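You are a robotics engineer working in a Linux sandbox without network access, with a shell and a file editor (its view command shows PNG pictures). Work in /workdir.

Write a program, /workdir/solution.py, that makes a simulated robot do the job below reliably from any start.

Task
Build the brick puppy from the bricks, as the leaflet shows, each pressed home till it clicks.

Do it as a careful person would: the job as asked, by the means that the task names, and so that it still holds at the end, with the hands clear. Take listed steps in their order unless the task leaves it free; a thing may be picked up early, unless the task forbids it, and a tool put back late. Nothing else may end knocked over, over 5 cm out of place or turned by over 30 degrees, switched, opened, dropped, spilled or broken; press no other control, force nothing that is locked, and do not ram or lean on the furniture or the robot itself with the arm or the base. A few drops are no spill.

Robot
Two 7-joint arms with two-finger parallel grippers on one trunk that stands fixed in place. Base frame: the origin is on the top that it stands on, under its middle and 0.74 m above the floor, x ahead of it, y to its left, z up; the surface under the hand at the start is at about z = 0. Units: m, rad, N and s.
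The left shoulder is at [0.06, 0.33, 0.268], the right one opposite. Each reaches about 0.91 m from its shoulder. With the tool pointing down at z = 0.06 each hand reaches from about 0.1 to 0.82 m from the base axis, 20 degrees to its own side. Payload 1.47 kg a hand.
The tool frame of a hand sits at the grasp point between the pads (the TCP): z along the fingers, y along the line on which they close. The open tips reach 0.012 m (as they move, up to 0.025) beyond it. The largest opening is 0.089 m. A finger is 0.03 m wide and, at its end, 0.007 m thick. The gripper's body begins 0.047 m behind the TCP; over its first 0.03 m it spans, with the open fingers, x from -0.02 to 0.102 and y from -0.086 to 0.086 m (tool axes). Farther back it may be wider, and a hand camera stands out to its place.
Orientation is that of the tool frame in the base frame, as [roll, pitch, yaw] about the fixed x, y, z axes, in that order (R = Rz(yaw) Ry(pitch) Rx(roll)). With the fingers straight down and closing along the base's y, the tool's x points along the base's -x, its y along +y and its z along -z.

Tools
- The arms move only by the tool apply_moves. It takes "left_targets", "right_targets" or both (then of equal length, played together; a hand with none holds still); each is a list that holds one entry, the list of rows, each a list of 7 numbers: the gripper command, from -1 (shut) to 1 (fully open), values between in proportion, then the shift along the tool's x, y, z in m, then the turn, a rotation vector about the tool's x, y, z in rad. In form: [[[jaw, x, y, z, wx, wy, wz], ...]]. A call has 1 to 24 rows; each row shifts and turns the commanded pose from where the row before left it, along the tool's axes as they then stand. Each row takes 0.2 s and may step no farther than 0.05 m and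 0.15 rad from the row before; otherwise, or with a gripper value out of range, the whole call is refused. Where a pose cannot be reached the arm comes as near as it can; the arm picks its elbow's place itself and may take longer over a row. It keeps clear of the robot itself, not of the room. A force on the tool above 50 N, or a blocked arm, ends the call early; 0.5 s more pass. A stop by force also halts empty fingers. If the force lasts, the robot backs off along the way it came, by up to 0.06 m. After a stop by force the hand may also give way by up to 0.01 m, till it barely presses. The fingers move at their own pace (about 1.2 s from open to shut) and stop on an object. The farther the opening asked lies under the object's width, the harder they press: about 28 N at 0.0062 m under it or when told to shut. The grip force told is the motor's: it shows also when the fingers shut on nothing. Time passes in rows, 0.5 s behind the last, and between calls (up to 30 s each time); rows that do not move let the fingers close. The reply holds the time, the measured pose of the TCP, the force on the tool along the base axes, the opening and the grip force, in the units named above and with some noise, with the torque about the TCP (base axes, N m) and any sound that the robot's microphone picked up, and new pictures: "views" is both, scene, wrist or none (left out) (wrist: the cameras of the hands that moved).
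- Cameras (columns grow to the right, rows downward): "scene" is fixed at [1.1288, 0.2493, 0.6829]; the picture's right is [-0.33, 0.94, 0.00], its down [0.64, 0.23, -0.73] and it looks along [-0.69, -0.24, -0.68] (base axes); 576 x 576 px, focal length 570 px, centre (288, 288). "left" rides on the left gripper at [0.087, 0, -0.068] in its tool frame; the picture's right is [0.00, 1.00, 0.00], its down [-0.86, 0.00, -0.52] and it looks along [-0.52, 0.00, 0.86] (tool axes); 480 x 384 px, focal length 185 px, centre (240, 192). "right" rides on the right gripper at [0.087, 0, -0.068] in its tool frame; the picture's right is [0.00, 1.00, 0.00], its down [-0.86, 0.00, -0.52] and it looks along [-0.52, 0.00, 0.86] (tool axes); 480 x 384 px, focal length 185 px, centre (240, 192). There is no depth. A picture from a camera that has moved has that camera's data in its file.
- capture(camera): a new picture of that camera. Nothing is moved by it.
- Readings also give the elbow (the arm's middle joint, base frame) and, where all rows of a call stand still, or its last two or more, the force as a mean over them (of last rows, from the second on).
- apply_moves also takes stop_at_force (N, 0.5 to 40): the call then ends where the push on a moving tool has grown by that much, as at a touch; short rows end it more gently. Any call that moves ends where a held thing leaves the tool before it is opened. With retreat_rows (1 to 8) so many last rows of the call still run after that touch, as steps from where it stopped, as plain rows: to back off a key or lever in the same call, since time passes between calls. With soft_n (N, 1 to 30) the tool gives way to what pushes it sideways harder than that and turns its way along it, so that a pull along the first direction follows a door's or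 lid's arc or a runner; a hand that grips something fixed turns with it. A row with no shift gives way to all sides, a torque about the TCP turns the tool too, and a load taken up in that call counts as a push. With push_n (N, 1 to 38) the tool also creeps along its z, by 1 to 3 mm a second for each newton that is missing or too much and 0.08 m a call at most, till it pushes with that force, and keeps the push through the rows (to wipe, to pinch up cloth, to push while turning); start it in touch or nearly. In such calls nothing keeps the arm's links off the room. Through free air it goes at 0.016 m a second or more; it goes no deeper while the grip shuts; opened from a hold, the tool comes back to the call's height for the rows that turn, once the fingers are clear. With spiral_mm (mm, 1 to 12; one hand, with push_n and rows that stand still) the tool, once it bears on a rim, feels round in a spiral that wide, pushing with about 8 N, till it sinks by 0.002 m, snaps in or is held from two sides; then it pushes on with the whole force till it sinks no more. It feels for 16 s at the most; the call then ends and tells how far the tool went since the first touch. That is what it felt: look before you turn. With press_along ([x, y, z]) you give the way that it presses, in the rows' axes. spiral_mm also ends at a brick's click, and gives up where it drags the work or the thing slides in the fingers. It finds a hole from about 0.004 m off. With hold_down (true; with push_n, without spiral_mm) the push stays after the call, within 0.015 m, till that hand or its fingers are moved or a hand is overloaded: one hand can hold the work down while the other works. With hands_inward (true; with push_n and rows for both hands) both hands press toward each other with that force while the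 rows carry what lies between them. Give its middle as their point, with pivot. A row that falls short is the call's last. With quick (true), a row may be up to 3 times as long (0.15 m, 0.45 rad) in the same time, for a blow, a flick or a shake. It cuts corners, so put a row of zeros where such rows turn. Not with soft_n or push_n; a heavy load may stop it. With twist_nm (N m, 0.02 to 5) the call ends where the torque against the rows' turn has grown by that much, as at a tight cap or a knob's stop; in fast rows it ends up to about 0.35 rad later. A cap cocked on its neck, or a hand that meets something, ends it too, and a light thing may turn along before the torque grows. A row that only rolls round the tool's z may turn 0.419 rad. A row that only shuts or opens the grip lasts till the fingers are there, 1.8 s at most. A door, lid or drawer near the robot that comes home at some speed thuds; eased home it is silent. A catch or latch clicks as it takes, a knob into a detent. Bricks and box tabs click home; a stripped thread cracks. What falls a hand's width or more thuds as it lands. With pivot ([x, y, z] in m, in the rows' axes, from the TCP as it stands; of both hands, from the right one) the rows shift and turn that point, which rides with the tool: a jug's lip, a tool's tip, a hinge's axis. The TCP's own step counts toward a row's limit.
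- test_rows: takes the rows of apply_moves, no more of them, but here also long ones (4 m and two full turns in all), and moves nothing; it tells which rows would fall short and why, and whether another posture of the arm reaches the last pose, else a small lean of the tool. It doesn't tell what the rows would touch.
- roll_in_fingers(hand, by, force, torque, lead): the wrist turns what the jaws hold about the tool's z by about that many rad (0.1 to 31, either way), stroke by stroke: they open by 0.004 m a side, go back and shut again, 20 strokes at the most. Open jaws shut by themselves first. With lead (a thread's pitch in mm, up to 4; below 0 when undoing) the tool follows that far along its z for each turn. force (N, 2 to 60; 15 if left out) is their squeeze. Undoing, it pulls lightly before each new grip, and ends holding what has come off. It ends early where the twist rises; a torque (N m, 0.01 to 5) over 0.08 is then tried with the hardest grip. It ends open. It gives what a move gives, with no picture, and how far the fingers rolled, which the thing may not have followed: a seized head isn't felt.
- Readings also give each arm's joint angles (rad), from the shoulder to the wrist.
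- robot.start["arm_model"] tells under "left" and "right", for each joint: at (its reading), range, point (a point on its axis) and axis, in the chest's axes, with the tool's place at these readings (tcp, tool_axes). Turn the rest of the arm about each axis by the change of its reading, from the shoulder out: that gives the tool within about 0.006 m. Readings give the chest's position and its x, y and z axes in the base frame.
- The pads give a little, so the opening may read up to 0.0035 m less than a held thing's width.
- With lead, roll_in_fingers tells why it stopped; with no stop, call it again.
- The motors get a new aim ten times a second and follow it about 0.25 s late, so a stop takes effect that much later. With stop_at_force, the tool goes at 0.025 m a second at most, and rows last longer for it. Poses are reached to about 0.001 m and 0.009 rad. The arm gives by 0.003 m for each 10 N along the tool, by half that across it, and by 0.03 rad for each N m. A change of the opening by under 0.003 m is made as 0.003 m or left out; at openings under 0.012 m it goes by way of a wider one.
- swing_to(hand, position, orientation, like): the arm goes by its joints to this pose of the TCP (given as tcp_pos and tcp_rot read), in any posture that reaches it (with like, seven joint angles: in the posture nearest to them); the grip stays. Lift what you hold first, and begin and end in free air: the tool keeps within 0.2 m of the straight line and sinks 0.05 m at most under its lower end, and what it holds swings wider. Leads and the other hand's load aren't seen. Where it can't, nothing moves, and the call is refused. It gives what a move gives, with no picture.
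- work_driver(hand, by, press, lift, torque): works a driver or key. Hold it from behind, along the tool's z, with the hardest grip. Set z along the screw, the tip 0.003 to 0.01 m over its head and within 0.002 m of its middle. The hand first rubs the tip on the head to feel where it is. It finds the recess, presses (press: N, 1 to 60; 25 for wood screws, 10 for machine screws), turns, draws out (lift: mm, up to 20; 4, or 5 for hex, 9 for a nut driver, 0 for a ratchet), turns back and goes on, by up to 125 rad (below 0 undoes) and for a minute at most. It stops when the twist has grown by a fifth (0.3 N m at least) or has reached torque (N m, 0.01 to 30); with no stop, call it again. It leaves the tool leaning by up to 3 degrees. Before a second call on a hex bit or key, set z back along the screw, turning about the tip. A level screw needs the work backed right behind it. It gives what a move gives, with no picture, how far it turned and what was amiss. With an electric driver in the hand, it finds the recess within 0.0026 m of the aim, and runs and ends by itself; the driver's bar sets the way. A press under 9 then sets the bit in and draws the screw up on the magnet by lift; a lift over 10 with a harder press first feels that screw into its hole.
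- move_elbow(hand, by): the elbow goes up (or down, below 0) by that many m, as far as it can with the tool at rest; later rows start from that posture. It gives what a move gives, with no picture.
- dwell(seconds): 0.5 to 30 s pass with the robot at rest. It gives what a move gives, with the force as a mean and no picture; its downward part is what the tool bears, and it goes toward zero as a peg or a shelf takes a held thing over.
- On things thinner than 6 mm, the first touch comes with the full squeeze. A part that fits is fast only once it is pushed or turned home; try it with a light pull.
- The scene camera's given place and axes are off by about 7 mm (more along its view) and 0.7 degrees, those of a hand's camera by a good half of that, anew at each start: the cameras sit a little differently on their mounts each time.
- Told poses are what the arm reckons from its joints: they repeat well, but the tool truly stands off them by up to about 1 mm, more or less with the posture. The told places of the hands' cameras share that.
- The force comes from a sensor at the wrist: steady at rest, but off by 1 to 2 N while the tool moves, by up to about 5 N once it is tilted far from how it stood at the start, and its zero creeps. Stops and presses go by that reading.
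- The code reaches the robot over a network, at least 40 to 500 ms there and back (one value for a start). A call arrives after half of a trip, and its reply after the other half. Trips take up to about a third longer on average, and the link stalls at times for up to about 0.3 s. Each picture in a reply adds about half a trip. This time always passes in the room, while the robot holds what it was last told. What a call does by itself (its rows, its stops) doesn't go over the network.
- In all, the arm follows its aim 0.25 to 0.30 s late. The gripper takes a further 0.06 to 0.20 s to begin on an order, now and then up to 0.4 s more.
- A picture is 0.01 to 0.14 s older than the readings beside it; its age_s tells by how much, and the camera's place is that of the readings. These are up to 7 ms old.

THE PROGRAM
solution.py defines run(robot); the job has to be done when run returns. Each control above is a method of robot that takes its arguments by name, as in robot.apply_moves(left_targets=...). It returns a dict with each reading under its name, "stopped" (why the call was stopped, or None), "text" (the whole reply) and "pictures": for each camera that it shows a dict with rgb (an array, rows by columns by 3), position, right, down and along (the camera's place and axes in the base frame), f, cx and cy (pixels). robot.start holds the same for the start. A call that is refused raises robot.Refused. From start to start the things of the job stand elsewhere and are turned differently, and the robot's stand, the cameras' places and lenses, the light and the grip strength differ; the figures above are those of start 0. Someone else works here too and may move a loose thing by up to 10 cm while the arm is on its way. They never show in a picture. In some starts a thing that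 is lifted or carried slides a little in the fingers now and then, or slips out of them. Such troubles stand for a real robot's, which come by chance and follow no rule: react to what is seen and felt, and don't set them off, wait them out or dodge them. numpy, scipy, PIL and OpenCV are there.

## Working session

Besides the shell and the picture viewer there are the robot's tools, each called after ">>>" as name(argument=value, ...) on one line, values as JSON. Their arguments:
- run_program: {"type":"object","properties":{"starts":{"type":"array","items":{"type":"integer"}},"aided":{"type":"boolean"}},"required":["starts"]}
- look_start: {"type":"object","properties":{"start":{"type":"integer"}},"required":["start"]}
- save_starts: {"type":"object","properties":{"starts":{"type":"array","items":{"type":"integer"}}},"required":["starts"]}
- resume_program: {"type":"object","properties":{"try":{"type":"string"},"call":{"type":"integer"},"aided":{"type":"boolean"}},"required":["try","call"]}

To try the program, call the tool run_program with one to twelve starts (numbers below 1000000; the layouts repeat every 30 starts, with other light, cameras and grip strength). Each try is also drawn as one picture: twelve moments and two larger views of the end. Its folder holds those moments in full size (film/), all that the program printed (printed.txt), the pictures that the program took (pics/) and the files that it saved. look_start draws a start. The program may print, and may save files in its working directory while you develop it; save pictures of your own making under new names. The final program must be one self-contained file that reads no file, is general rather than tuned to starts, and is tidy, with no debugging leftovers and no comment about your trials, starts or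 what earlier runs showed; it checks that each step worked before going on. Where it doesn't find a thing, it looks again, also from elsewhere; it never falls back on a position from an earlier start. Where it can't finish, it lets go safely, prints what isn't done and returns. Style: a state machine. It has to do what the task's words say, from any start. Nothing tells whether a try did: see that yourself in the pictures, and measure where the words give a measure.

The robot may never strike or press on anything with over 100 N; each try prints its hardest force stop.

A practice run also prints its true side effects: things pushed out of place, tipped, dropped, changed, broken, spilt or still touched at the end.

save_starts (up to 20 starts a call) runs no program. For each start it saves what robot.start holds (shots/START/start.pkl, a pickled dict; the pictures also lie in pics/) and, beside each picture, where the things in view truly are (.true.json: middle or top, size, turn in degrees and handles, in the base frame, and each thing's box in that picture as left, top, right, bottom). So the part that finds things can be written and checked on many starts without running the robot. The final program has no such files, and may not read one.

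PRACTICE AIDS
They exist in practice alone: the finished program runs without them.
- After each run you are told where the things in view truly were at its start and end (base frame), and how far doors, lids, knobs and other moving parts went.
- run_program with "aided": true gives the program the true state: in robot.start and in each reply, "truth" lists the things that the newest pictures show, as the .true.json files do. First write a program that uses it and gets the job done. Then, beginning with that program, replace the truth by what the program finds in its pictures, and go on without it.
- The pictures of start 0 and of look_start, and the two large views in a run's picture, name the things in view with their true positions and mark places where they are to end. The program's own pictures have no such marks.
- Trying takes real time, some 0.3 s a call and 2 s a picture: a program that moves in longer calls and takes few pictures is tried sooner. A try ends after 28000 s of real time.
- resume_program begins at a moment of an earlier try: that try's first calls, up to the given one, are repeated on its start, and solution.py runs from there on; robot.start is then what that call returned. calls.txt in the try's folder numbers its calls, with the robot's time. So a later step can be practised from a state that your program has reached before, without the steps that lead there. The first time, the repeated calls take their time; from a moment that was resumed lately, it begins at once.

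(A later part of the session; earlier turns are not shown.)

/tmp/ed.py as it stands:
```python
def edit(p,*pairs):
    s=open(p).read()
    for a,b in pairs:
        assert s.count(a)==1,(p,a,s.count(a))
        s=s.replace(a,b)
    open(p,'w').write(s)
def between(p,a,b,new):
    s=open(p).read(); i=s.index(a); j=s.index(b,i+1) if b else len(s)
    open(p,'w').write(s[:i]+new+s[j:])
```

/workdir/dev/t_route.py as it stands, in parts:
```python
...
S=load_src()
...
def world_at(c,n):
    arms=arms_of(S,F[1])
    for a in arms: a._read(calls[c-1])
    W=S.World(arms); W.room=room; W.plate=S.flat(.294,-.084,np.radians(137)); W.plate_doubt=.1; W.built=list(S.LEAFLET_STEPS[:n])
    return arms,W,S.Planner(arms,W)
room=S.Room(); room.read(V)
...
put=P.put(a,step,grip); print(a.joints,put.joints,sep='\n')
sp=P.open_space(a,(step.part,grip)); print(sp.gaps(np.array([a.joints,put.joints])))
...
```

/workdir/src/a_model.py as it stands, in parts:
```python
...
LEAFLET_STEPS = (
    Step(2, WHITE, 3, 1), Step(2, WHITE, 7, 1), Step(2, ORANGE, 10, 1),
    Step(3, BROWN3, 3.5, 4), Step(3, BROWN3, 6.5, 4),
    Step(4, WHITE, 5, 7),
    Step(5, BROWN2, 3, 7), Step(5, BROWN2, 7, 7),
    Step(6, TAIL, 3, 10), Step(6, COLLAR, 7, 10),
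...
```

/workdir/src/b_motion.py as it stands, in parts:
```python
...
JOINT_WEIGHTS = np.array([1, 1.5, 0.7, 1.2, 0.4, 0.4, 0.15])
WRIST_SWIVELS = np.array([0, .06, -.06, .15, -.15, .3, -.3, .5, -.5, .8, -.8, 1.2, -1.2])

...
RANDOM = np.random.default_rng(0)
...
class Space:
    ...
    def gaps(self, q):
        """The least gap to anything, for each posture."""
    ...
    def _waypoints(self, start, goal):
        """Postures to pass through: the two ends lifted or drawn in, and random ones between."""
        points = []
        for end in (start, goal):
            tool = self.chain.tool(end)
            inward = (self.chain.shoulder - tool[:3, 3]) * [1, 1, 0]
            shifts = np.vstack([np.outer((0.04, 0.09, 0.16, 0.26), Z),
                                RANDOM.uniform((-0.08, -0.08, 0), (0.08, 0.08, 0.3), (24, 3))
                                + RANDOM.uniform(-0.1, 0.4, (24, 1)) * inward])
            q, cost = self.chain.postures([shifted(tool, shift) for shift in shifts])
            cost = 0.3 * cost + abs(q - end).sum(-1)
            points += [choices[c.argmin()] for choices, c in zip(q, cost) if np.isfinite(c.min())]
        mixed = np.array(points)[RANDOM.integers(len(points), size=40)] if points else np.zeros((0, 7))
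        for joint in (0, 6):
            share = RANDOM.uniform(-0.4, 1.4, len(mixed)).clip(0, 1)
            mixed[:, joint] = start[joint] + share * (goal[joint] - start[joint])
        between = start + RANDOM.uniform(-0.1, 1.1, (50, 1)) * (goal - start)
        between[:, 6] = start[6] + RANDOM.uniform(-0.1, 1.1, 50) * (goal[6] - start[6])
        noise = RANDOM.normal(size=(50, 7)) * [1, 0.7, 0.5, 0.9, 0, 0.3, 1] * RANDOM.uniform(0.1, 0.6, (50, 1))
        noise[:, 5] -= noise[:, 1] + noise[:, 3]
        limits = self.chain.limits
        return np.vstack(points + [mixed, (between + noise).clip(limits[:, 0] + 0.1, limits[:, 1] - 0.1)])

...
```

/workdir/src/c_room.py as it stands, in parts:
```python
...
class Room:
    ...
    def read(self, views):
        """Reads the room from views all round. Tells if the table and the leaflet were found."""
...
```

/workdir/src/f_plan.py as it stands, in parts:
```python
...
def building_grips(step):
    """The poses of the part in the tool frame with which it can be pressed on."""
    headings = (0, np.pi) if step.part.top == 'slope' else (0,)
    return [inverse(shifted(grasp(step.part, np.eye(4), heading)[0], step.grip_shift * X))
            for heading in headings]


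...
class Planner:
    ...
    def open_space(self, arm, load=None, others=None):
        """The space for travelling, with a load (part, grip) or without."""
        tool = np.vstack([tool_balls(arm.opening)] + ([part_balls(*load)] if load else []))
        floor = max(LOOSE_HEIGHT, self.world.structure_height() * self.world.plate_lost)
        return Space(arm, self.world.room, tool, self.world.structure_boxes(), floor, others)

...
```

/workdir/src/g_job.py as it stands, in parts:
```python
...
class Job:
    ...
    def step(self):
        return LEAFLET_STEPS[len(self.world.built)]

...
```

```bash
cd /workdir && cat src/g_job.py
```

```text
# ----------------------------------------------------------------------------------------------
# The job
# ----------------------------------------------------------------------------------------------

SURVEY_HEIGHT = 0.36
ALIGN_HEIGHT = 0.009        # of a part over its home, before it is lowered onto the studs
NEIGHBOUR_GAP = 0.003       # kept from a part beside its place on the way down
HELD_FORCE = 18             # for pressing a part in the fingers
TOP_FORCES = (28, 36)       # for pressing it with the finger tips
SHUT_TIPS = 0.004           # the opening for that
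OPEN_JAWS = 2 * PITCH + JAW_MARGIN
FINE = np.array([0.0004, 0.0004, 0.0015])
SEAT_TRIALS = 0.001 * np.array([(0, 0, 0), (0, 0, 0), (1, 0, 0), (-1, 0, 0), (0, 1, 0), (0, -1, 0)])
SETBACKS_ALLOWED = 16       # for each part
ROUNDS_ALLOWED = 90


class State(Enum):
    SURVEY = auto()         # look all round from high up
    CHOOSE = auto()         # choose a piece, an arm and a grip for the next step
    SEARCH = auto()         # look elsewhere for what is missing
    CALIBRATE = auto()      # find how the hand's camera sits on its mount
    DRAG_PLATE = auto()     # draw the base plate to where the arms can build on it
    APPROACH = auto()       # go over the piece and look at it closely
    GRASP = auto()
    SET_DOWN = auto()       # put the piece on the table for a better grip
    CARRY = auto()
    ALIGN = auto()          # bring the part just over its studs
    PRESS = auto()          # press it home in the fingers
    PRESS_TOP = auto()      # let go, and press it home with the finger tips
    RETAKE = auto()         # take it off the studs again
    CHECK = auto()          # let go and look at the result
    RECOVER = auto()        # free the hand after something went wrong
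    FINISH = auto()
    DONE = auto()


class Job:
    """The state machine. Each state is a method of the same name that returns the next state."""

    def __init__(self, robot):
        self.robot = robot
        self.arms = [Arm(robot, hand) for hand in ('left', 'right')]
        self.world = World(self.arms)
        self.planner = Planner(self.arms, self.world)
        self.arm, self.last_seen = self.arms[0], np.zeros(3)
        self.plan = self.goal = self.sights = self.trouble = None
        self.lifted = False
        self.setbacks = self.seatings = self.rounds = 0

    def run(self):
        state = State.SURVEY
        while state is not State.DONE:
            state = self.enter(state)

    def enter(self, state):
        try:
            return getattr(self, state.name.lower())()
        except (self.robot.Refused, ArithmeticError, ValueError, cv2.error) as error:
            if state is State.FINISH:
                return self.report()
            return self.setback(f'{state.name} failed ({error})', State.RECOVER if self.world.room.walls else state)

    @property
    def step(self):
        return LEAFLET_STEPS[len(self.world.built)]

    @property
    def load(self):
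        return self.plan.piece.part, self.plan.grip

    @property
    def holding(self):
        return self.arm.jaw == -1 and self.arm.opening > 0.006

    def setback(self, trouble, then=State.RECOVER):
        self.trouble = trouble
        self.setbacks += 1
        return then if self.setbacks <= SETBACKS_ALLOWED else State.FINISH

    def let_go(self):
        self.arm.set_jaws(self.plan.width + JAW_MARGIN)
        self.lifted = False

    def look_at(self, point, height):
        """A view of the point from whichever hand gets there best, or None."""
        reach = self.planner.viewpoint(point, height)
        if not reach:
            return None
        self.planner.shun(reach, 1)
        return self.world.look(reach.arm) if self.planner.travel(reach.arm, reach.joints) else None

    def measure(self):
        """Looks at the held part and the plate. Gives the tool pose that has the part at home, or None."""
        view, part = self.world.look(self.arm), self.step.part
        held = self.world.held(view, *self.load) if self.holding else None
        plate = None if held is None else self.world.find_plate(view, [(part, held)])
        if plate is None:
            return None
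        home = min(part.alike(plate @ self.step.place), key=lambda frame: norm(turn_between(held, frame)))
        return home @ inverse(held) @ self.arm.tool

    def survey(self):
        for arm in self.arms:
            arm.raise_elbow()
            arm.set_jaws(WIDEST)
            arm.rise(SURVEY_HEIGHT + 0.02 * self.setbacks - arm.tool[2, 3])
        views = []
        for arm in self.arms:
            views.append(self.world.look(arm))
            turn = -np.sign(arm.joints[6]) * QUARTER
            for _ in range(3):
                joints = np.r_[arm.joints[:6], np.clip(wrap(arm.joints[6] + turn), -3, 3)]
                if self.planner.travel(arm, joints):
                    views.append(self.world.look(arm))
        if not self.world.survey(views):
            return self.setback('the table or the leaflet was not found',
                                State.SURVEY if self.setbacks < 2 else State.FINISH)
        return State.CHOOSE

    def choose(self):
        if len(self.world.built) == len(LEAFLET_STEPS):
            return State.FINISH
        self.rounds += 1
        if self.rounds > ROUNDS_ALLOWED:
            return self.setback(f'there was no good grip on the {self.step.part.name}', State.FINISH)
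        if self.world.plate_lost:
            return State.SEARCH
        if not self.planner.buildable():
            return State.DRAG_PLATE
        plan = self.planner.fetch(self.step)
        if not plan:
            return State.SEARCH
        self.plan, self.arm, self.sights = plan, plan.pick.arm, None
        self.last_seen = plan.piece.pose[:3, 3]
        return State.APPROACH if self.arm.hand in self.world.trims else State.CALIBRATE

    def search(self):
        wanted = BASE if self.world.plate_lost else self.step.part
        if self.sights is None:
            self.sights = self.world.likely_places(wanted, self.last_seen)
        while self.sights:
            view = self.look_at(*self.sights.pop(0))
            if view:
                self.world.scan(view)
                return State.CHOOSE
        return self.setback(f'the {wanted.name} was not found in reach', State.FINISH)

    def calibrate(self):
        plate, views = self.world.plate, []
        self.arm.set_jaws(WIDEST)
        for heading in yaw_of(plate) + 0.6 + 0.4 * self.setbacks + QUARTER * np.arange(4):
            reach = self.planner.viewpoint(plate[:3, 3], self.world.structure_height() + 0.09,
                                           [self.arm], [heading])
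            if reach and self.planner.travel(self.arm, reach.joints):
                views.append(self.world.look(self.arm))
        if not self.world.calibrate(self.arm.hand, views):
            return self.setback('the base plate was not seen clearly', State.CHOOSE)
        return State.CHOOSE

    def drag_plate(self):
        touch, shift = self.planner.plate_drag()
        if touch is None:
            return self.setback('the base plate is out of reach', State.FINISH)
        arm = self.arm = touch.arm
        if arm.hand not in self.world.trims:
            return State.CALIBRATE
        arm.set_jaws(SHUT_TIPS)
        if not (self.planner.travel(arm, touch.joints) and arm.slide(touch.goal, 0.005, touch=5)
                and arm.feel_down(0.014)):
            self.planner.shun(touch)
            return self.setback('the base plate could not be drawn into reach')
        arm.shift(-0.002 * Z)
        arm.shift(shift, 0.006)
        self.world.plate = shifted(self.world.plate, shift)
        return State.RECOVER

    def approach(self):
        arm, pick, piece = self.arm, self.plan.pick, self.plan.piece
        arm.set_jaws(self.plan.width + JAW_MARGIN)
        if not self.planner.travel(arm, pick.joints):
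            self.planner.shun(pick)
            return self.setback(f'there was no way to the {self.step.part.name}')
        self.world.scan(self.world.look(arm))
        if piece in self.world.pieces and not piece.fresh:
            self.planner.shun(pick, 1)
        plan = None if self.world.plate_lost else self.planner.fetch(self.step)
        if (not plan or plan.pick.arm is not arm or not plan.piece.fresh
                or abs(plan.pick.joints - arm.joints).max() > 0.35 or apart(plan.pick.goal, arm.tool) > 0.02):
            return State.CHOOSE
        self.plan = plan
        return State.GRASP

    def grasp(self):
        arm, plan, part = self.arm, self.plan, self.plan.piece.part
        goal = plan.pick.goal
        self.planner.shun(plan.pick, 1)
        arm.set_jaws(plan.width + JAW_MARGIN)
        if not (arm.slide(shifted(goal, (LOOSE_HEIGHT + 0.01) * Z)) and
                arm.slide(shifted(goal, 0.003 * Z), 0.005, touch=6)):
            return self.setback(f'something was in the way at the {part.name}')
        if part.height < BRICK_HEIGHT:
            if not arm.feel_down(0.014):
                return self.setback('the table was not felt')
            lift = tip_height(part) + tip_depth(plan.width, plan.lean) - tip_depth(arm.opening, plan.lean)
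            goal = shifted(goal, (arm.tool[2, 3] + lift - goal[2, 3]) * Z)
        arm.settle(goal, (0.0012, 0.0012, 0.0006))
        arm.set_jaws(0)
        if not self.holding or not (plan.stopover or abs(arm.opening - plan.width) < 0.004):
            return self.setback(f'the {part.name} was not gripped squarely')
        if not plan.stopover:
            grip = self.world.gripped(self.world.look(arm), plan.piece, plan.pick.goal @ plan.grip)
            if grip is None:
                return self.setback(f'the {part.name} was not between the fingers')
            plan.grip = grip
        self.world.pieces.remove(plan.piece)
        self.planner.shunned.pop()
        self.lifted = True
        arm.rise(CARRY_HEIGHT + 0.005)
        return State.SET_DOWN if plan.stopover else State.CARRY

    def set_down(self):
        arm, stopover, part = self.arm, self.plan.stopover, self.plan.piece.part
        if self.holding and self.planner.travel(arm, stopover.joints, self.load):
            arm.slide(shifted(stopover.goal, 0.012 * Z), 0.005, touch=4)
            touched = arm.stopped or arm.feel_down(0.022)
            if touched and self.holding and arm.tool[2, 3] < stopover.goal[2, 3] + 0.016:
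                self.let_go()
                self.world.expect(part, stopover.goal @ self.plan.grip)
                arm.rise(LOOK_HEIGHT)
                self.world.scan(self.world.look(arm))
                return State.CHOOSE
        self.planner.shun(stopover)
        return self.setback(f'the {part.name} could not be set down')

    def carry(self):
        arm, name = self.arm, self.step.part.name
        for _ in range(4):
            put = self.holding and self.planner.put(arm, self.step, self.plan.grip)
            if not (put and self.planner.travel(arm, put.joints, self.load)):
                if put and not arm.stopped:
                    self.planner.shun(put)
                return self.setback(f'the {name} did not get to its place')
            self.goal = self.measure()
            if self.goal is None:
                return self.setback(f'the {name} slid in the fingers, or its place was not seen')
            if apart(self.goal, arm.tool) < 0.012 and norm(turn_between(arm.tool, self.goal)) < 0.2:
                self.seatings = 0
                return State.ALIGN
        return self.setback('the base plate kept moving')

    def align(self):
        arm, name = self.arm, self.step.part.name
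        aside = NEIGHBOUR_GAP * self.world.away_from_neighbour(self.step)
        if arm.tool[2, 3] > self.goal[2, 3] + 0.02:
            if not (arm.slide(shifted(self.goal, aside + (LOOSE_HEIGHT + 0.006) * Z)) and
                    arm.slide(shifted(self.goal, aside + ALIGN_HEIGHT * Z), 0.005, touch=5)):
                return self.setback(f'something was in the way of the {name}')
        for _ in range(4):
            arm.settle(shifted(self.goal, ALIGN_HEIGHT * Z), FINE)
            self.goal = self.measure()
            if self.goal is None:
                return self.setback(f'the {name} slid in the fingers, or its place was not seen')
            if apart(self.goal, arm.tool) > 0.012:
                arm.rise(CARRY_HEIGHT)
                return self.setback('the base plate was moved', State.CARRY)
            if apart(self.goal, arm.tool) < 0.0006 and norm(turn_between(arm.tool, self.goal)) < 0.025:
                break
        return State.PRESS

    def press(self):
        arm, name, home = self.arm, self.step.part.name, self.goal[2, 3]
        arm.settle(shifted(self.goal, ALIGN_HEIGHT * Z + arm.tool[:3, :3] @ SEAT_TRIALS[self.seatings]), FINE)
        unloaded, arm.clicks = arm.force[2], 0
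        if not (arm.feel_down(ALIGN_HEIGHT + 0.002) and self.holding and arm.tool[2, 3] < home + 0.0062):
            return self.setback(f'the {name} did not meet the studs where it should')
        touched = arm.tool[2, 3]
        lowest = arm.press(HELD_FORCE)
        if arm.clicks:
            return State.CHECK
        if lowest < touched - 0.0013 or lowest < home + 0.002:
            return State.PRESS_TOP
        arm.rise(home + ALIGN_HEIGHT - arm.tool[2, 3])
        if arm.force[2] < unloaded - 0.9:
            arm.feel_down(ALIGN_HEIGHT)
            return State.PRESS_TOP
        self.seatings += 1
        self.goal = self.measure()
        if self.seatings == len(SEAT_TRIALS) or self.goal is None:
            return self.setback(f'the {name} did not go onto its studs')
        return State.ALIGN

    def press_top(self):
        arm, part = self.arm, self.step.part
        self.let_go()
        top = self.goal @ self.plan.grip @ pose(part.full_height * Z)
        home = pose(top[:3, 3] + tip_reach(0) * Z, self.goal[:3, :3])
        lowest = np.inf
        for force in TOP_FORCES:
            arm.slide(shifted(home, (ALIGN_HEIGHT + 0.003) * Z))
            if arm.clicks:
                return State.CHECK
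            arm.set_jaws(SHUT_TIPS)
            arm.settle(shifted(home, ALIGN_HEIGHT * Z), 0.0012)
            if arm.feel_down(ALIGN_HEIGHT + 0.002):
                lowest = arm.press(force)
                arm.wait()
        arm.rise(ALIGN_HEIGHT)
        if arm.clicks or lowest < home[2, 3] + 0.0015:
            return State.CHECK
        return self.setback(f'the {part.name} did not click home', State.RETAKE)

    def retake(self):
        arm = self.arm
        arm.set_jaws(OPEN_JAWS)
        if arm.slide(shifted(self.goal, STUD_HEIGHT * Z), 0.005, touch=5):
            unloaded = arm.force[2]
            arm.set_jaws(0)
            self.lifted = self.holding
            arm.rise(ALIGN_HEIGHT)
            if self.lifted and arm.force[2] < unloaded - 0.9:
                arm.feel_down(ALIGN_HEIGHT + 0.002)
                return State.PRESS_TOP
        return State.RECOVER

    def check(self):
        arm, step, world = self.arm, self.step, self.world
        self.let_go()
        arm.rise(CARRY_HEIGHT + 0.01)
        view = world.look(arm)
        for further in (0.06, 0.1, 0.08, None):
            if view and world.confirm(view, step):
                self.setbacks = self.rounds = 0
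                self.planner.shunned.clear()
                return State.CHOOSE
            view = further and self.look_at((world.plate @ step.place)[:3, 3], world.structure_height() + further)
        return self.setback(f'the {step.part.name} was not seen in its place')

    def recover(self):
        arm, clear = self.arm, self.world.structure_height() + LOOK_HEIGHT
        self.last_seen = arm.tool[:3, 3]
        if arm.jaw == -1 and not self.lifted:
            self.let_go()
        arm.rise(max(0.0, clear + 0.02 - arm.tool[2, 3]))
        if self.lifted and self.holding:
            self.plan.stopover = self.planner.stopover(self.plan, self.plan.lean, self.step)
            return State.SET_DOWN if self.plan.stopover else State.FINISH
        if self.lifted:
            self.let_go()
        self.world.scan(self.world.look(arm))
        return State.CHOOSE

    def finish(self):
        if self.holding:
            self.arm.slide(shifted(self.arm.tool, (0.02 - self.arm.tool[2, 3]) * Z), touch=3)
            self.let_go()
        for arm in self.arms:
            if arm.tool[2, 3] < 0.25:
                arm.rise(0.06)
        return self.report()

    def report(self):
        left = LEAFLET_STEPS[len(self.world.built):]
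        if left:
            print(f'Not done, as {self.trouble}. Still to put on: '
                  + ', '.join(f'{step.part.name} (step {step.number})' for step in left) + '.')
        else:
            print('The puppy is built.')
        return State.DONE


def run(robot):
    Job(robot).run()
```

```bash
cd /workdir && cat dev/build.sh dev/trace.py dev/wrap.py dev/t_route.py dev/ed.py dev/draw.py dev/pics.py dev/frames.py dev/seats.py; cat dev/mock.py
```

```text
#!/bin/bash
# build.sh final | dev | truth
cd /workdir
case $1 in
 final) cat src/*.py > solution.py;;
 dev) cat src/*.py dev/trace.py dev/wrap.py > solution.py;;
 truth) cat src/*.py dev/truthworld.py dev/trace.py dev/wrap.py > solution.py;;
esac
python -m py_compile solution.py && wc -l solution.py

# ---- development: state trace ----
_SEATS = []


def _enter(self, state):
    n = len(self.world.built)
    note('STATE', state.name, n, LEAFLET_STEPS[n].part.name if n < 14 else '', 'cpu %.0f' % _time.process_time(),
         ('RELAY lean %.2f' % self.plan.lean) if state is State.GRASP and self.plan.stopover else '')
    if state is State.CHECK and self.holding and _BIAS:
        goal = self.measure()
        if goal is not None:
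            note('BIAS', n, self.arm.hand, ((inverse(self.arm.tool) @ goal)[:3, 3] * 1000).round(2), (turn_between(self.arm.tool, goal) * 1000).round(0))
    if state is State.PRESS:
        _SEATS.append(n)
        note('GOAL', n, self.seatings, self.goal[:3, 3], 'yaw %.4f' % yaw_of(self.goal))
    try:
        return getattr(self, state.name.lower())()
    except (self.robot.Refused, ArithmeticError, ValueError, cv2.error) as error:
        print(_traceback.format_exc()[-700:])
        if state is State.FINISH:
            return self.report()
        return self.setback(f'{state.name} failed ({error})', State.RECOVER if self.world.room.walls else state)


def _setback(self, trouble, then=State.RECOVER, _old=Job.setback):
    note('SETBACK', trouble)
    print('#%d [%d] %s' % (self.robot.count, len(self.world.built), trouble))
    return _old(self, trouble, then)


def _report(self, _old=Job.report):
    print('presses', ''.join(str(min(9, _SEATS.count(n))) for n in range(14)))
    return _old(self)


def _wrapped(name, show):
    old = getattr(World, name)

    def method(self, *a):
        result = old(self, *a)
        note('SAW', name, show(self, result, *a))
        return result
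    setattr(World, name, method)


_wrapped('held', lambda w, r, view, part, grip: None if r is None else ((inverse(view.tool) @ r - grip)[:3, 3] * 1000).round(2))
_wrapped('gripped', lambda w, r, *a: None if r is None else (r[:3, 3] * 1000).round(1))
_wrapped('find_plate', lambda w, r, *a: None if r is None else (r[:3, 3], round(yaw_of(r), 4)))
_wrapped('confirm', lambda w, r, *a: r)
_wrapped('calibrate', lambda w, r, hand, views: (r, len(views), r and (w.trims[hand][:3, 3] * 1000).round(1)))
_wrapped('scan', lambda w, r, view: [(p.part.name, *p.pose[:2, 3].round(3).tolist(), round(float(tilt_of(p.pose)), 1)) for p in w.pieces if p.fresh])
_BIAS = True
Job.enter, Job.setback, Job.report = _enter, _setback, _report


# ---- development wrapper (not part of the final program) ----
import pickle as _pickle, time as _time, traceback as _traceback
np.set_printoptions(precision=4, suppress=True, linewidth=160)
_LOG = []


def note(*a):
    text = ' '.join(map(str, a))
    _LOG.append(('note', text, None))
    with open('notes.txt', 'a') as f:
        f.write(text + '\n')


def _strip(reply):
    if not isinstance(reply, dict):
        return reply
    r = dict(reply)
    r['pictures'] = {k: {a: b for a, b in p.items() if a != 'rgb'} for k, p in (reply.get('pictures') or {}).items()}
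    return r


class _Recorder:
    def __init__(self, robot):
        self._robot, self.start, self.Refused = robot, robot.start, robot.Refused
        self.last = robot.start
        self.count = 0
        _LOG.append(('start', {}, _strip(robot.start)))

    def __getattr__(self, name):
        method = getattr(self._robot, name)

        def call(**kw):
            self.count += 1
            try:
                reply = method(**kw)
            except self.Refused as e:
                _LOG.append((name, kw, str(e)))
                note('  #%d REFUSED' % self.count, name, e)
                raise
            _LOG.append((name, kw, _strip(reply)))
            self.last = reply
            hand = kw.get('hand') or kw.get('camera') or ('left' if 'left_targets' in kw else 'right')
            extra = [l[:200] for l in reply['text'].split('\n') if not l.startswith(('time', 'left', 'right', 'chest'))]
            opts = {k: v for k, v in kw.items() if k in ('stop_at_force', 'push_n')}
            if hand + '_tcp_pos' in reply:
                note('  #%d' % self.count, name[:5], hand, reply.get('time'), opts or '', reply[hand + '_tcp_pos'], 'F', reply[hand + '_ft_force'],
                     'w', reply[hand + '_grip_width'], extra or '')
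            else:
                note('  #%d' % self.count, name, hand, extra)
            return reply
        return call


_run = run


def run(robot):
    t0 = _time.time()
    try:
        _run(_Recorder(robot))
    finally:
        _pickle.dump(_LOG, open('log.pkl', 'wb'))
        print('real %.0f s, cpu %.0f s' % (_time.time() - t0, _time.process_time()))
import sys; sys.path.insert(0,'/workdir/dev')
from frames import *
import time
S=load_src()
run='016_start40'; F=frames_of(run); log=load_log(run); calls=[r for n,k,r in log if n not in('note','start')]
V=[view_of(S,f) for f in F if f.state=='SURVEY']
def world_at(c,n):
    arms=arms_of(S,F[1])
    for a in arms: a._read(calls[c-1])
    W=S.World(arms); W.room=room; W.plate=S.flat(.294,-.084,np.radians(137)); W.plate_doubt=.1; W.built=list(S.LEAFLET_STEPS[:n])
    return arms,W,S.Planner(arms,W)
room=S.Room(); room.read(V)
arms,W,P=world_at(359,9); a=arms[0]; step=S.LEAFLET_STEPS[9]; grip=S.building_grips(step)[0]
put=P.put(a,step,grip); print(a.joints,put.joints,sep='\n')
sp=P.open_space(a,(step.part,grip)); print(sp.gaps(np.array([a.joints,put.joints])))
t=time.time(); print(sp.route(a.joints,put.joints),time.time()-t)
for c in (348,349,350,351): print(calls[c-1]['left_joint angles'], sp.gaps(np.array([calls[c-1]['left_joint angles']])))
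print(a.chain.limits.T)
arms,W,P=world_at(343,9); W.pieces=[S.Piece(S.COLLAR,S.flat(-.091,.114,np.radians(-165)))]
for k in range(3):
    pl=P.fetch(step); a=pl.pick.arm; print(a.hand,a.joints,pl.pick.joints,P.open_space(a).gaps(pl.pick.joints[None]),P.open_space(a).route(a.joints,pl.pick.joints) is not None); P.shun(pl.pick)
rng=np.random.default_rng(1); res=[]
for k in range(40):
    a=arms[k%2]; sp=P.open_space(a,(step.part,grip)); put=P.put(a,step,grip)
    while True:
        p=rng.uniform((-.3,-.6,.03),(.2,.6,.03))
        r=S.Space(a,room,S.tool_balls(.046)).reaches([S.pose(p,S.tool_rotation(rng.uniform(0,6.3)))],.05)[0]
        if r and room.on_table(p,.03): break
    t=time.time(); w=sp.route(r.joints,put.joints); res.append((w is not None and len(w),time.time()-t))
    if w is None: print(a.hand,p,r.joints,put.joints)
print(np.array(res).T.round(1))
def edit(p,*pairs):
    s=open(p).read()
    for a,b in pairs:
        assert s.count(a)==1,(p,a,s.count(a))
        s=s.replace(a,b)
    open(p,'w').write(s)
def between(p,a,b,new):
    s=open(p).read(); i=s.index(a); j=s.index(b,i+1) if b else len(s)
    open(p,'w').write(s[:i]+new+s[j:])
import cv2, numpy as np
def overlay(view, sets, box=None, k=4, gamma=0.75):
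    "sets: list of (pixels, bgr)"
    x0,y0,x1,y1=box or (0,0,480,384)
    im=(255*(view.rgb[y0:y1,x0:x1,::-1]/255.)**gamma).astype('u1'); im=cv2.resize(im,None,fx=k,fy=k,interpolation=cv2.INTER_CUBIC)
    for px,col in sets:
        for u,v in px:
            c=(int(round(((u-x0+.5)*k-.5)*16)),int(round(((v-y0+.5)*k-.5)*16)))
            if abs(c[0])<1e6 and abs(c[1])<1e6: cv2.circle(im,c,16,col,-1,cv2.LINE_AA,4)
    return im
def label(im,text,y=12,col=(0,255,255)):
    cv2.putText(im,text,(2,y),cv2.FONT_HERSHEY_SIMPLEX,0.42,(0,0,0),3,cv2.LINE_AA); cv2.putText(im,text,(2,y),cv2.FONT_HERSHEY_SIMPLEX,0.42,col,1,cv2.LINE_AA); return im
def sheet(tiles,cols,out='/workdir/v/m.png'):
    h=max(t.shape[0] for t in tiles); w=max(t.shape[1] for t in tiles)
    W=np.zeros((h*((len(tiles)+cols-1)//cols),w*cols,3),'u1')
    for i,t in enumerate(tiles): W[i//cols*h:i//cols*h+t.shape[0],i%cols*w:i%cols*w+t.shape[1]]=t
    cv2.imwrite(out,W)
"""pics.py run from to [step] : the wrist pictures between two calls, with the truth of tilted things."""
import sys; sys.path.insert(0,'/workdir/dev')
from frames import *; from draw import *
tiles=[]
for spec in sys.argv[1:]:
    run,a,b=spec.split(':')
    for f in frames_of(run):
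        if int(a)<=f.call<=int(b):
            tiles.append(label(f.pic['rgb'][...,::-1].copy(),'%s #%d %s %s'%(run[-7:],f.call,f.state,f.cam)))
            for t in f.truth or []:
                if t.get('tilt',0)>5 and 'leaflet' not in t['name']: print(run[-7:],f.call,t['name'],t['centre'],t['yaw'],t['tilt'])
sheet(tiles[:12],3 if len(tiles)>4 else 2)
"""All wrist pictures of a recorded run, with the job's state and the truth."""
from data import *
from types import SimpleNamespace as NS
def frames_of(run):
    log=load_log(run); start=log[0][2]; last=start; state=('START',0); out=[]; call=0
    for name,kw,r in log:
        if name=='note':
            if kw.startswith('STATE'): state=(kw.split()[1],int(kw.split()[2]))
            continue
        if name!='start': call+=1
        if not isinstance(r,dict): continue
        if 'left_tcp_pos' in r: last=r
        for cam,p in r['pictures'].items():
            if cam=='scene': continue
            out.append(NS(run=run,cam=cam,pic=p,truth=r.get('truth'),reading=last,state=state[0],n=state[1],call=call,start=start,file=p['file']))
    return out
class FakeRobot:
    def __init__(s,start): s.start=start
def arms_of(S,fr):
    arms=[S.Arm(FakeRobot(fr.start),h) for h in ('left','right')]
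    for a in arms: a._read(fr.reading)
    return arms
def view_of(S,fr,trim=np.eye(4)):
    v=S.View(fr.pic,fr.cam,trim,S.robot_balls(arms_of(S,fr),.009 if np.allclose(trim,np.eye(4)) else .002)); v.rgb=fr.pic['rgb']; v.fr=fr
    return v
def things(S,fr):
    out=[]
    for t in fr.truth or []:
        if t['name'] in NAMES:
            part=getattr(S,NAMES[t['name']]); c=t['centre']
            out.append((part,S.flat(c[0],c[1],np.radians(t['yaw']),c[2]-part.full_height/2),t))
    return out
"""Touch heights, sinks and bias of the presses in recorded runs."""
import sys,re,glob,numpy as np
np.set_printoptions(precision=2,suppress=True,linewidth=170)
rows=[];bias=[]
for d in sorted(sum([glob.glob('/workdir/runs/'+a+'*') for a in sys.argv[1:]],[])):
    L=open(d+'/notes.txt').read().split('\n'); out=[]
    for i,l in enumerate(L):
        if l.startswith('BIAS'):
            v=[float(x) for x in re.findall(r'-?\d+\.\d*',l)]; bias.append([int(l.split()[1])]+v)
        if l.startswith('GOAL'):
            n=int(l.split()[1]); gz=float(re.search(r'\[(.*?)\]',l).group(1).split()[2]); zs=[];touch=None
            for m in L[i+1:]:
                if m.startswith('STATE'): nxt=m.split()[1]; break
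                if m.startswith('  #') and 'REF' not in m:
                    z=float(re.search(r'\[(.*?)\]',m).group(1).split(',')[2])
                    if touch is None and "force': 3" in m: touch=z
                    elif touch is not None: zs.append(z)
            if touch is None: continue
            out.append('%d:%.1f/%.1f%s'%(n,(touch-gz)*1e3,(min(zs+[touch])-gz)*1e3,{'CHECK':'','PRESS_TOP':'T','ALIGN':'x','RECOVER':'R'}.get(nxt,'?')))
    print(d[-11:],' '.join(out))
if bias:
    b=np.array(bias)
    for n in range(14):
        k=b[b[:,0]==n,1:]
        if len(k): print(n,len(k),k.mean(0),k.std(0))
"""A kinematic stand-in for the robot, to exercise the planner and the state machine."""
from data import *
import time
S=load_src()
notes=[]
S.note=lambda *a: notes.append(' '.join(map(str,a))); S._time=time
import traceback; S._traceback=traceback
exec(open('/workdir/dev/trace.py').read(),S.__dict__); S._BIAS=False
TABLES=pickle.load(open('/workdir/dev/tables.pkl','rb'))
R=S.Rotation
class Mock:
    class Refused(Exception): pass
    def __init__(s,i):
        s.start=shot(i%40 if i<40 else i%30); s.count=0; s.swings=0; s.path=0
        s.ch={h:S.Chain(h,s.start['arm_model'][h]['range']) for h in ('left','right')}
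        s.q={h:np.array(s.start[h+'_joint angles']) for h in s.ch}; s.w={h:0.0888 for h in s.ch}; s.held={h:None for h in s.ch}
        s.things=[[getattr(S,NAMES[t['name']]),S.flat(*t['centre'][:2],np.radians(t['yaw']))] for t in layout(i) if t['name'] in NAMES]; s.heard=''; s.qlog=[]
        f,h,L=TABLES[i%30]; rng=np.random.default_rng(i); plate=[t for t in s.things if t[0] is S.BASE][0]
        if i>=40: s.things=[plate]
        for part in S.PARTS:
            while sum(t[0] is part for t in s.things)<sum(st.part is part for st in S.LEAFLET_STEPS):
                p=np.r_[rng.uniform(-0.06,0.86),rng.uniform(-0.7,0.74),0]; d=[S.norm(p[:2]-(0.06,y)) for y in (.33,-.33)]
                if (abs(S.apply(S.inverse(f),p)[:2])<(0.65,0.39)).all() and 0.11<min(d)<0.85 and S.norm(p)>0.095 and S.leaflet_gap(p,L)>0.04 and S.apply(S.inverse(L),p)[1]<0 and S.box_gap(p,*S.BASE.box(plate[1]))>0.04 and all(S.norm(p-t[1][:3,3])>0.06 for t in s.things) and S.norm(p-plate[1][:3,3])<0.5 and (p[0]>0.05 or S.norm(p)>0.15):
                    s.things.append([part,S.flat(p[0],p[1],rng.uniform(-3.14,3.14))])
    def ik(s,h,T):
        q=s.q[h].copy()
        for _ in range(6):
            F=s.ch[h].tool(q); e=np.r_[T[:3,3]-F[:3,3],F[:3,:3]@S.turn_between(F,T)]
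            if np.linalg.norm(e)<1e-5: break
            J=[]
            for k in range(7):
                G=s.ch[h].tool(q+1e-5*np.eye(7)[k]); J.append(np.r_[G[:3,3]-F[:3,3],F[:3,:3]@S.turn_between(F,G)]/1e-5)
            J=np.array(J).T; q=q+J.T@np.linalg.solve(J@J.T+1e-6*np.eye(6),e)
            q=q.clip(*s.ch[h].limits.T)
        s.q[h]=q
    def reply(s,stopped=None):
        r={'stopped':stopped,'text':s.heard,'pictures':{'left':1,'right':1}}; s.heard=''; s.count+=1
        for h in s.ch:
            T=s.ch[h].tool(s.q[h])
            if s.held[h]: s.held[h][0][1]=T@s.held[h][1]
            r.update({h+'_tcp_pos':T[:3,3],h+'_tcp_rot':R.from_matrix(T[:3,:3]).as_euler('xyz'),h+'_joint angles':s.q[h],h+'_ft_force':[0,0,0],h+'_grip_width':s.w[h]})
        return r
    def move_elbow(s,hand,by): return s.reply()
    def swing_to(s,hand,position,orientation,like):
        s.swings+=1; s.q[hand]=np.array(like); return s.reply()
    def apply_moves(s,views,stop_at_force=None,push_n=None,soft_n=None,**kw):
        h=list(kw)[0].split('_')[0]; rows=np.array(kw[h+'_targets'][0]); T=s.ch[h].tool(s.q[h])
        assert len(rows)<=24 and S.norm(rows[:,1:4]).max()<=0.05 and S.norm(rows[:,4:]).max()<=0.15, rows
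        want=(rows[0,0]+1)/2*0.0888
        if s.held[h]:
            if want>s.w[h]:
                t=s.held[h][0]; s.held[h]=None; s.w[h]=want
                if S.box_gap(t[1][:3,3]*[1,1,0],*S.BASE.box([f for p,f in s.things if p is S.BASE][0]))>0.01: t[1]=S.flat(*t[1][:2,3],S.yaw_of(t[1]))
        elif want==0:
            tip=S.apply(T,(0,0,0.02)); t=min(s.things[1:] if s.things[0][0] is S.BASE else [t for t in s.things if t[0] is not S.BASE],key=lambda t:S.norm(t[1][:3,3]-tip))
            if S.norm(t[1][:3,3]-tip)<0.03: s.held[h]=(t,S.inverse(T)@t[1]); s.w[h]=np.ptp(S.apply(t[1],t[0].corners)@T[:3,1])
            else: s.w[h]=0
        else: s.w[h]=want
        if not stop_at_force and len(rows)==3 and 0.0029<rows[:,3].sum()<0.0031 and sys._getframe(4).f_code.co_name=='press':
            s.heard='heard: click'
        if sys._getframe(4).f_code.co_name=='drag_plate' and S.norm(rows[0,1:3])>0.002:
            for t in s.things:
                if t[0] is S.BASE or t[1][2,3]>0.004: t[1]=S.shifted(t[1],T[:3,:3]@rows[:,1:4].sum(0))
            print('drag',T[:3,:3]@rows[:,1:4].sum(0))
        for k,row in enumerate(rows):
            T=T@S.twist(row[1:])
            if stop_at_force==3 and k==6: s.ik(h,T); return s.reply('stopped')
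        s.ik(h,T); return s.reply()
class MockWorld(S.World):
    def look(self,arm):
        m=arm.robot; v=type('V',(),{})(); arm.picture(); v.tool=arm.tool; m.pics=getattr(m,'pics',0)+1
        v.truth=[(p,f.copy(),{'tilt':0}) for p,f in m.things]; return v
    def survey(self,views):
        f,h,L=TABLES[self.arms[0].robot.layout]; r=self.room
        back=f[:2,1]@f[:2,3]+h[1]; h=np.array([0.7,0.44]); r.table=(f,h); r.leaflet=L
        r.walls=[(f[:2,1],back-0.005),(f[:2,0],f[:2,0]@f[:2,3]+0.82),(-f[:2,0],-f[:2,0]@f[:2,3]+0.82)]
        self.scan(views[0]); return True
    def scan(self,view):
        self.find_plate(view); self.pieces=[S.Piece(p,S.shifted(f,-f[2,3]*S.Z),.1,True,{p:0}) for p,f,t in view.truth if p is not S.BASE and f[2,3]<0.004]
    def find_plate(self,view,hiders=()):
        f=[f for p,f,t in view.truth if p is S.BASE][0]; self.plate,self.plate_doubt=f,.1; return f
    def calibrate(self,hand,views): self.trims[hand]=np.eye(4); return True
    def gripped(self,view,piece,frame): return S.inverse(view.tool)@self.held(view,piece.part,S.inverse(view.tool)@frame)
    def held(self,view,part,grip):
        g=view.tool@grip; near=[f for p,f,t in view.truth if p is part and S.norm(f[:3,3]-g[:3,3])<.02]
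        return min(part.alike(near[0]),key=lambda f:S.norm(S.turn_between(f,g))) if near else None
    def confirm(self,view,step): self.built.append(step); return True
S.World=MockWorld
if __name__=='__main__':
    for i in map(int,sys.argv[1:]):
        notes.clear(); m=Mock(i); m.layout=i%30; t=time.time()
        job=S.Job(m); job.run()
        st=[n for n in notes if n.startswith('STATE')]
        print(i,'built',len(job.world.built),'calls',m.count,'swings',m.swings,'pics',m.pics,'cal',list(job.world.trims),'approaches',sum('APPROACH' in n for n in st),[n.split(' cpu')[0][12:]+n[-5:] for n in st if 'RELAY' in n],'%.0f s'%(time.time()-t),flush=True)
        open(f'/tmp/mock{i}.txt','w').write('\n'.join(notes))
```

```bash
cd /workdir && export OMP_NUM_THREADS=1 && cat > /tmp/e1.py <<'EOF'
import sys; sys.path.insert(0,'/workdir/dev')
from ed import *
edit('/workdir/src/b_motion.py',
("""WRIST_SWIVELS = np""","""TUCKED = np.array([(0, -0.8, 0, 1.8, 0, 2.14, 0), (0, -1.0, 0, 2.2, 0, 1.94, 0)])
WRIST_SWIVELS = np"""),
('''        """Postures to pass through: the two ends lifted or drawn in, and random ones between."""
        points = []
''','''        """Postures to pass through: the ends lifted, drawn in or tucked, and random ones between."""
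        points = []
'''),
('''        mixed = np.array(points)[RANDOM.integers(len(points), size=40)] if points else np.zeros((0, 7))
''','''        points += [posture + np.r_[a[0], np.zeros(5), b[6]]
                   for posture in TUCKED for a in (start, goal) for b in (start, goal)]
        mixed = np.array(points)[RANDOM.integers(len(points), size=50)]
'''))
EOF
python /tmp/e1.py && timeout 500 python dev/t_route.py
```

```text
[ 2.08  -0.443  0.119  2.957  0.086  0.625  2.374]
[1.0668 0.0901 0.     2.2179 0.     0.8335 0.3163]
[0.015 0.032]
[array([ 1.8034, -0.7187,  0.0731,  3.0591,  0.0921,  0.7942,  2.3112]), array([ 1.0974, -0.4805, -0.    ,  2.5548,  0.    ,  1.0673,  0.3469]), array([1.0668, 0.0901, 0.    , 2.2179, 0.    , 0.8335, 0.3163])] 0.9177842140197754
[0.389, -0.394, 0.01, 2.086, 0.003, 1.456, -0.002] [0.12]
[1.082, -0.661, 0.192, 2.311, 0.023, 1.541, 1.127] [0.1339]
[1.794, -0.941, 0.356, 2.538, 0.037, 1.627, 2.243] [0.0759]
[2.117, -0.504, 0.073, 2.929, 0.052, 0.716, 2.395] [0.0343]
[[-3.0543 -2.0246 -3.0543 -0.0524 -3.0543 -1.6581 -3.0543]
 [ 3.0543  2.0595  3.0543  3.1591  3.0543  3.1067  3.0543]]
left [ 0.389 -0.394  0.01   2.086  0.003  1.456 -0.002] [ 2.1809 -0.5078 -0.      2.9292  0.      0.7201 -0.6989] [0.0409] False
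left [ 0.389 -0.394  0.01   2.086  0.003  1.456 -0.002] [ 2.1809 -0.5078 -0.      2.9292  0.      0.7201 -2.2697] [0.0364] True
left [ 0.389 -0.394  0.01   2.086  0.003  1.456 -0.002] [ 2.1809 -0.5078 -0.      2.9292  0.      0.7201  2.4427] [0.0409] True
left [-0.2802  0.0343  0.03  ] [ 2.4261  0.1713  0.      2.3019  0.      0.6684 -0.3227] [1.0668 0.0901 0.     2.2179 0.     0.8335 0.3163]
left [-0.247   0.1598  0.03  ] [ 2.6354 -0.1201 -0.      2.6588  0.      0.6029 -2.22  ] [1.0668 0.0901 0.     2.2179 0.     0.8335 0.3163]
left [-0.2615 -0.0139  0.03  ] [2.3225 0.2262 0.     2.2251 0.     0.6902 0.0169] [1.0668 0.0901 0.     2.2179 0.     0.8335 0.3163]
right [-0.2916 -0.0077  0.03  ] [ 2.3997  0.2434 -0.      2.2006  0.      0.6976 -2.5403] [ 0.8575 -0.3023 -0.      2.6376  0.      0.8063  1.608 ]
left [-0.228   0.2608  0.03  ] [ 2.7667 -0.3147  0.1547  2.8413  0.083   0.6132  0.5494] [1.0668 0.0901 0.     2.2179 0.     0.8335 0.3163]
left [-0.1614  0.0604  0.03  ] [ 2.2584 -0.127  -0.      2.6662  0.      0.6024  2.2604] [1.0668 0.0901 0.     2.2179 0.     0.8335 0.3163]
right [-0.2013 -0.0274  0.03  ] [2.2831 0.0277 0.     2.489  0.     0.6249 1.5571] [ 0.8575 -0.3023 -0.      2.6376  0.      0.8063  1.608 ]
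left [-0.2314  0.0672  0.03  ] [2.4077 0.0061 0.     2.5153 0.     0.6202 0.0952] [1.0668 0.0901 0.     2.2179 0.     0.8335 0.3163]
left [-0.168  0.257  0.03 ] [ 2.8317 -0.5677 -0.      3.0245  0.      0.6848 -1.7876] [1.0668 0.0901 0.     2.2179 0.     0.8335 0.3163]
left [-0.2291  0.1141  0.03  ] [ 2.5001 -0.0893 -0.      2.6255  0.      0.6054  0.5783] [1.0668 0.0901 0.     2.2179 0.     0.8335 0.3163]
left [-0.2461  0.2822  0.03  ] [ 2.8198 -0.264   0.1806  2.7963  0.0823  0.6067  0.0305] [1.0668 0.0901 0.     2.2179 0.     0.8335 0.3163]
right [-0.2972  0.0138  0.03  ] [2.3753 0.2952 0.     2.1252 0.     0.7212 0.7382] [ 0.8575 -0.3023 -0.      2.6376  0.      0.8063  1.608 ]
left [-0.1572  0.2898  0.03  ] [ 2.7863 -0.6849  0.2411  3.0785  0.2244  0.7463 -1.1855] [1.0668 0.0901 0.     2.2179 0.     0.8335 0.3163]
right [-0.1502 -0.0378  0.03  ] [ 1.7361 -0.1026  0.4667  2.6278  0.0809  0.607   0.9706] [ 0.8575 -0.3023 -0.      2.6376  0.      0.8063  1.608 ]
left [-0.1939  0.1144  0.03  ] [ 2.4376 -0.1789 -0.      2.7195  0.      0.601  -2.8381] [1.0668 0.0901 0.     2.2179 0.     0.8335 0.3163]
right [-0.1833 -0.1161  0.03  ] [ 2.4204 -0.2103 -0.      2.7503  0.      0.6016 -1.053 ] [ 0.8575 -0.3023 -0.      2.6376  0.      0.8063  1.608 ]
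right [-0.2223 -0.0704  0.03  ] [ 2.398  -0.0201 -0.      2.5466  0.      0.6151  0.3214] [ 0.8575 -0.3023 -0.      2.6376  0.      0.8063  1.608 ]
left [-0.2805  0.0152  0.03  ] [ 2.6415  0.2136 -0.2477  2.2516  0.0823  0.6844  3.0138] [1.0668 0.0901 0.     2.2179 0.     0.8335 0.3163]
left [-0.2582  0.1727  0.03  ] [ 2.6825 -0.1075 -0.      2.6454  0.      0.6038 -2.083 ] [1.0668 0.0901 0.     2.2179 0.     0.8335 0.3163]
left [-0.1977  0.1185  0.03  ] [ 2.4542 -0.1781 -0.      2.7187  0.      0.601  -1.7766] [1.0668 0.0901 0.     2.2179 0.     0.8335 0.3163]
right [-0.2579 -0.0482  0.03  ] [2.4164 0.099  0.     2.3987 0.     0.644  2.0014] [ 0.8575 -0.3023 -0.      2.6376  0.      0.8063  1.608 ]
left [-0.228   0.0587  0.03  ] [ 2.386   0.0157  0.      2.5037  0.      0.6222 -2.5024] [1.0668 0.0901 0.     2.2179 0.     0.8335 0.3163]
right [-0.2664  0.1192  0.03  ] [ 2.7936  0.572  -0.6743  1.8506  0.4547  0.8781  2.9025] [ 0.8575 -0.3023 -0.      2.6376  0.      0.8063  1.608 ]
[[0.  2.  0.  2.  0.  0.  1.  2.  0.  1.  0.  0.  0.  2.  0.  2.  3.  1.  3.  1.  0.  1.  0.  0.  0.  0.  0.  0.  1.  0.  0.  1.  0.  2.  0.  0.  0.  0.  2.  1. ]
 [6.6 0.  7.7 0.5 5.5 6.5 0.  0.1 7.  0.  6.  6.3 5.7 0.1 6.8 0.  1.5 0.  0.7 0.  6.6 0.  7.  6.  7.7 6.4 6.7 6.4 0.  6.1 6.1 0.  7.  0.1 6.3 5.8 5.7 6.8 0.  0. ]]
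```

```bash
cd /workdir && export OMP_NUM_THREADS=1 && cat > /tmp/t2.py <<'EOF'
src=open('/workdir/dev/t_route.py').read().split("arms,W,P=world_at(359,9)")[0]
exec(src)
arms,W,P=world_at(343,9); step=S.LEAFLET_STEPS[9]; grip=S.building_grips(step)[0]
print(room.walls, room.clutter, room.leaflet[:3,3])
for k,q in ((0,[2.4261,0.1713,0,2.3019,0,0.6684,-0.3227]),(0,[2.6354,-0.1201,0,2.6588,0,0.6029,-2.22]),(1,[2.3997,0.2434,0,2.2006,0,0.6976,-2.5403]),(1,[2.4204,-0.2103,0,2.7503,0,0.6016,-1.053])):
    a=arms[k]; sp=P.open_space(a,(step.part,grip)); q=np.array(q); put=P.put(a,step,grip).joints
    for T in S.TUCKED:
        t=T+np.r_[q[0],0,0,0,0,0,q[6]]; u=T+np.r_[put[0],0,0,0,0,0,put[6]]
        print(k,(sp.gaps(np.linspace(q,t,10))*1000).round(),(sp.gaps(np.linspace(t,u,8))*1000).round(),(sp.gaps(np.linspace(u,put,6))*1000).round())
EOF
timeout 300 python /tmp/t2.py
```

```text
[(array([0.7071, 0.7071]), np.float64(0.6434671150275613)), (array([-0.7071,  0.7071]), np.float64(0.5336572215374258)), (array([ 0.7071, -0.7071]), np.float64(1.1311627247516367))] [(array([[-0.7071, -0.7071,  0.    ,  0.205 ],
       [ 0.7071, -0.7071,  0.    ,  0.555 ],
       [ 0.    ,  0.    ,  1.    ,  0.03  ],
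       [ 0.    ,  0.    ,  0.    ,  1.    ]]), array([0.0636, 0.0566, 0.03  ]))] [ 0.55 -0.01  0.  ]
0 [ 19.  44.  39.  27.  23.  39.  47.  61. 104. 139.] [139. 112.  95. 110. 144. 127. 116. 111.] [111. 155. 190. 173. 120.  32.]
0 [ 19.  46.  40.  32.  37.  52.  61.  75. 109.  95.] [ 95.  94.  85.  93. 111.  92.  76.  69.] [ 69. 116. 170. 177. 114.  32.]
0 [ 19.  67. 105.  99.  96. 102. 118. 120. 137. 136.] [136. 140. 135. 138. 112. 131. 117. 111.] [111. 155. 190. 173. 120.  32.]
0 [ 19.  60. 103. 105. 106. 115. 128. 130. 114.  94.] [ 94.  95.  93.  97. 100.  98.  78.  69.] [ 69. 116. 170. 177. 114.  32.]
1 [ 19.  37.  27.  18.  10.  28.  36.  55.  95. 153.] [153. 145. 141. 112. 160. 182. 182. 183.] [183. 190. 190. 182. 101.  32.]
1 [ 19.  36.  31.  21.  24.  41.  53.  69. 101. 109.] [109. 107. 107.  99. 111. 110. 108. 108.] [108. 137. 158. 147.  86.  32.]
1 [ 19.  60.  52.  50.  54.  52.  64.  79. 103. 147.] [147. 139.  97. 133. 168. 182. 182. 183.] [183. 190. 190. 182. 101.  32.]
1 [ 19.  58.  63.  66.  65.  68.  80.  92. 110. 108.] [108. 109.  86. 111. 109. 109. 107. 108.] [108. 137. 158. 147.  86.  32.]
```

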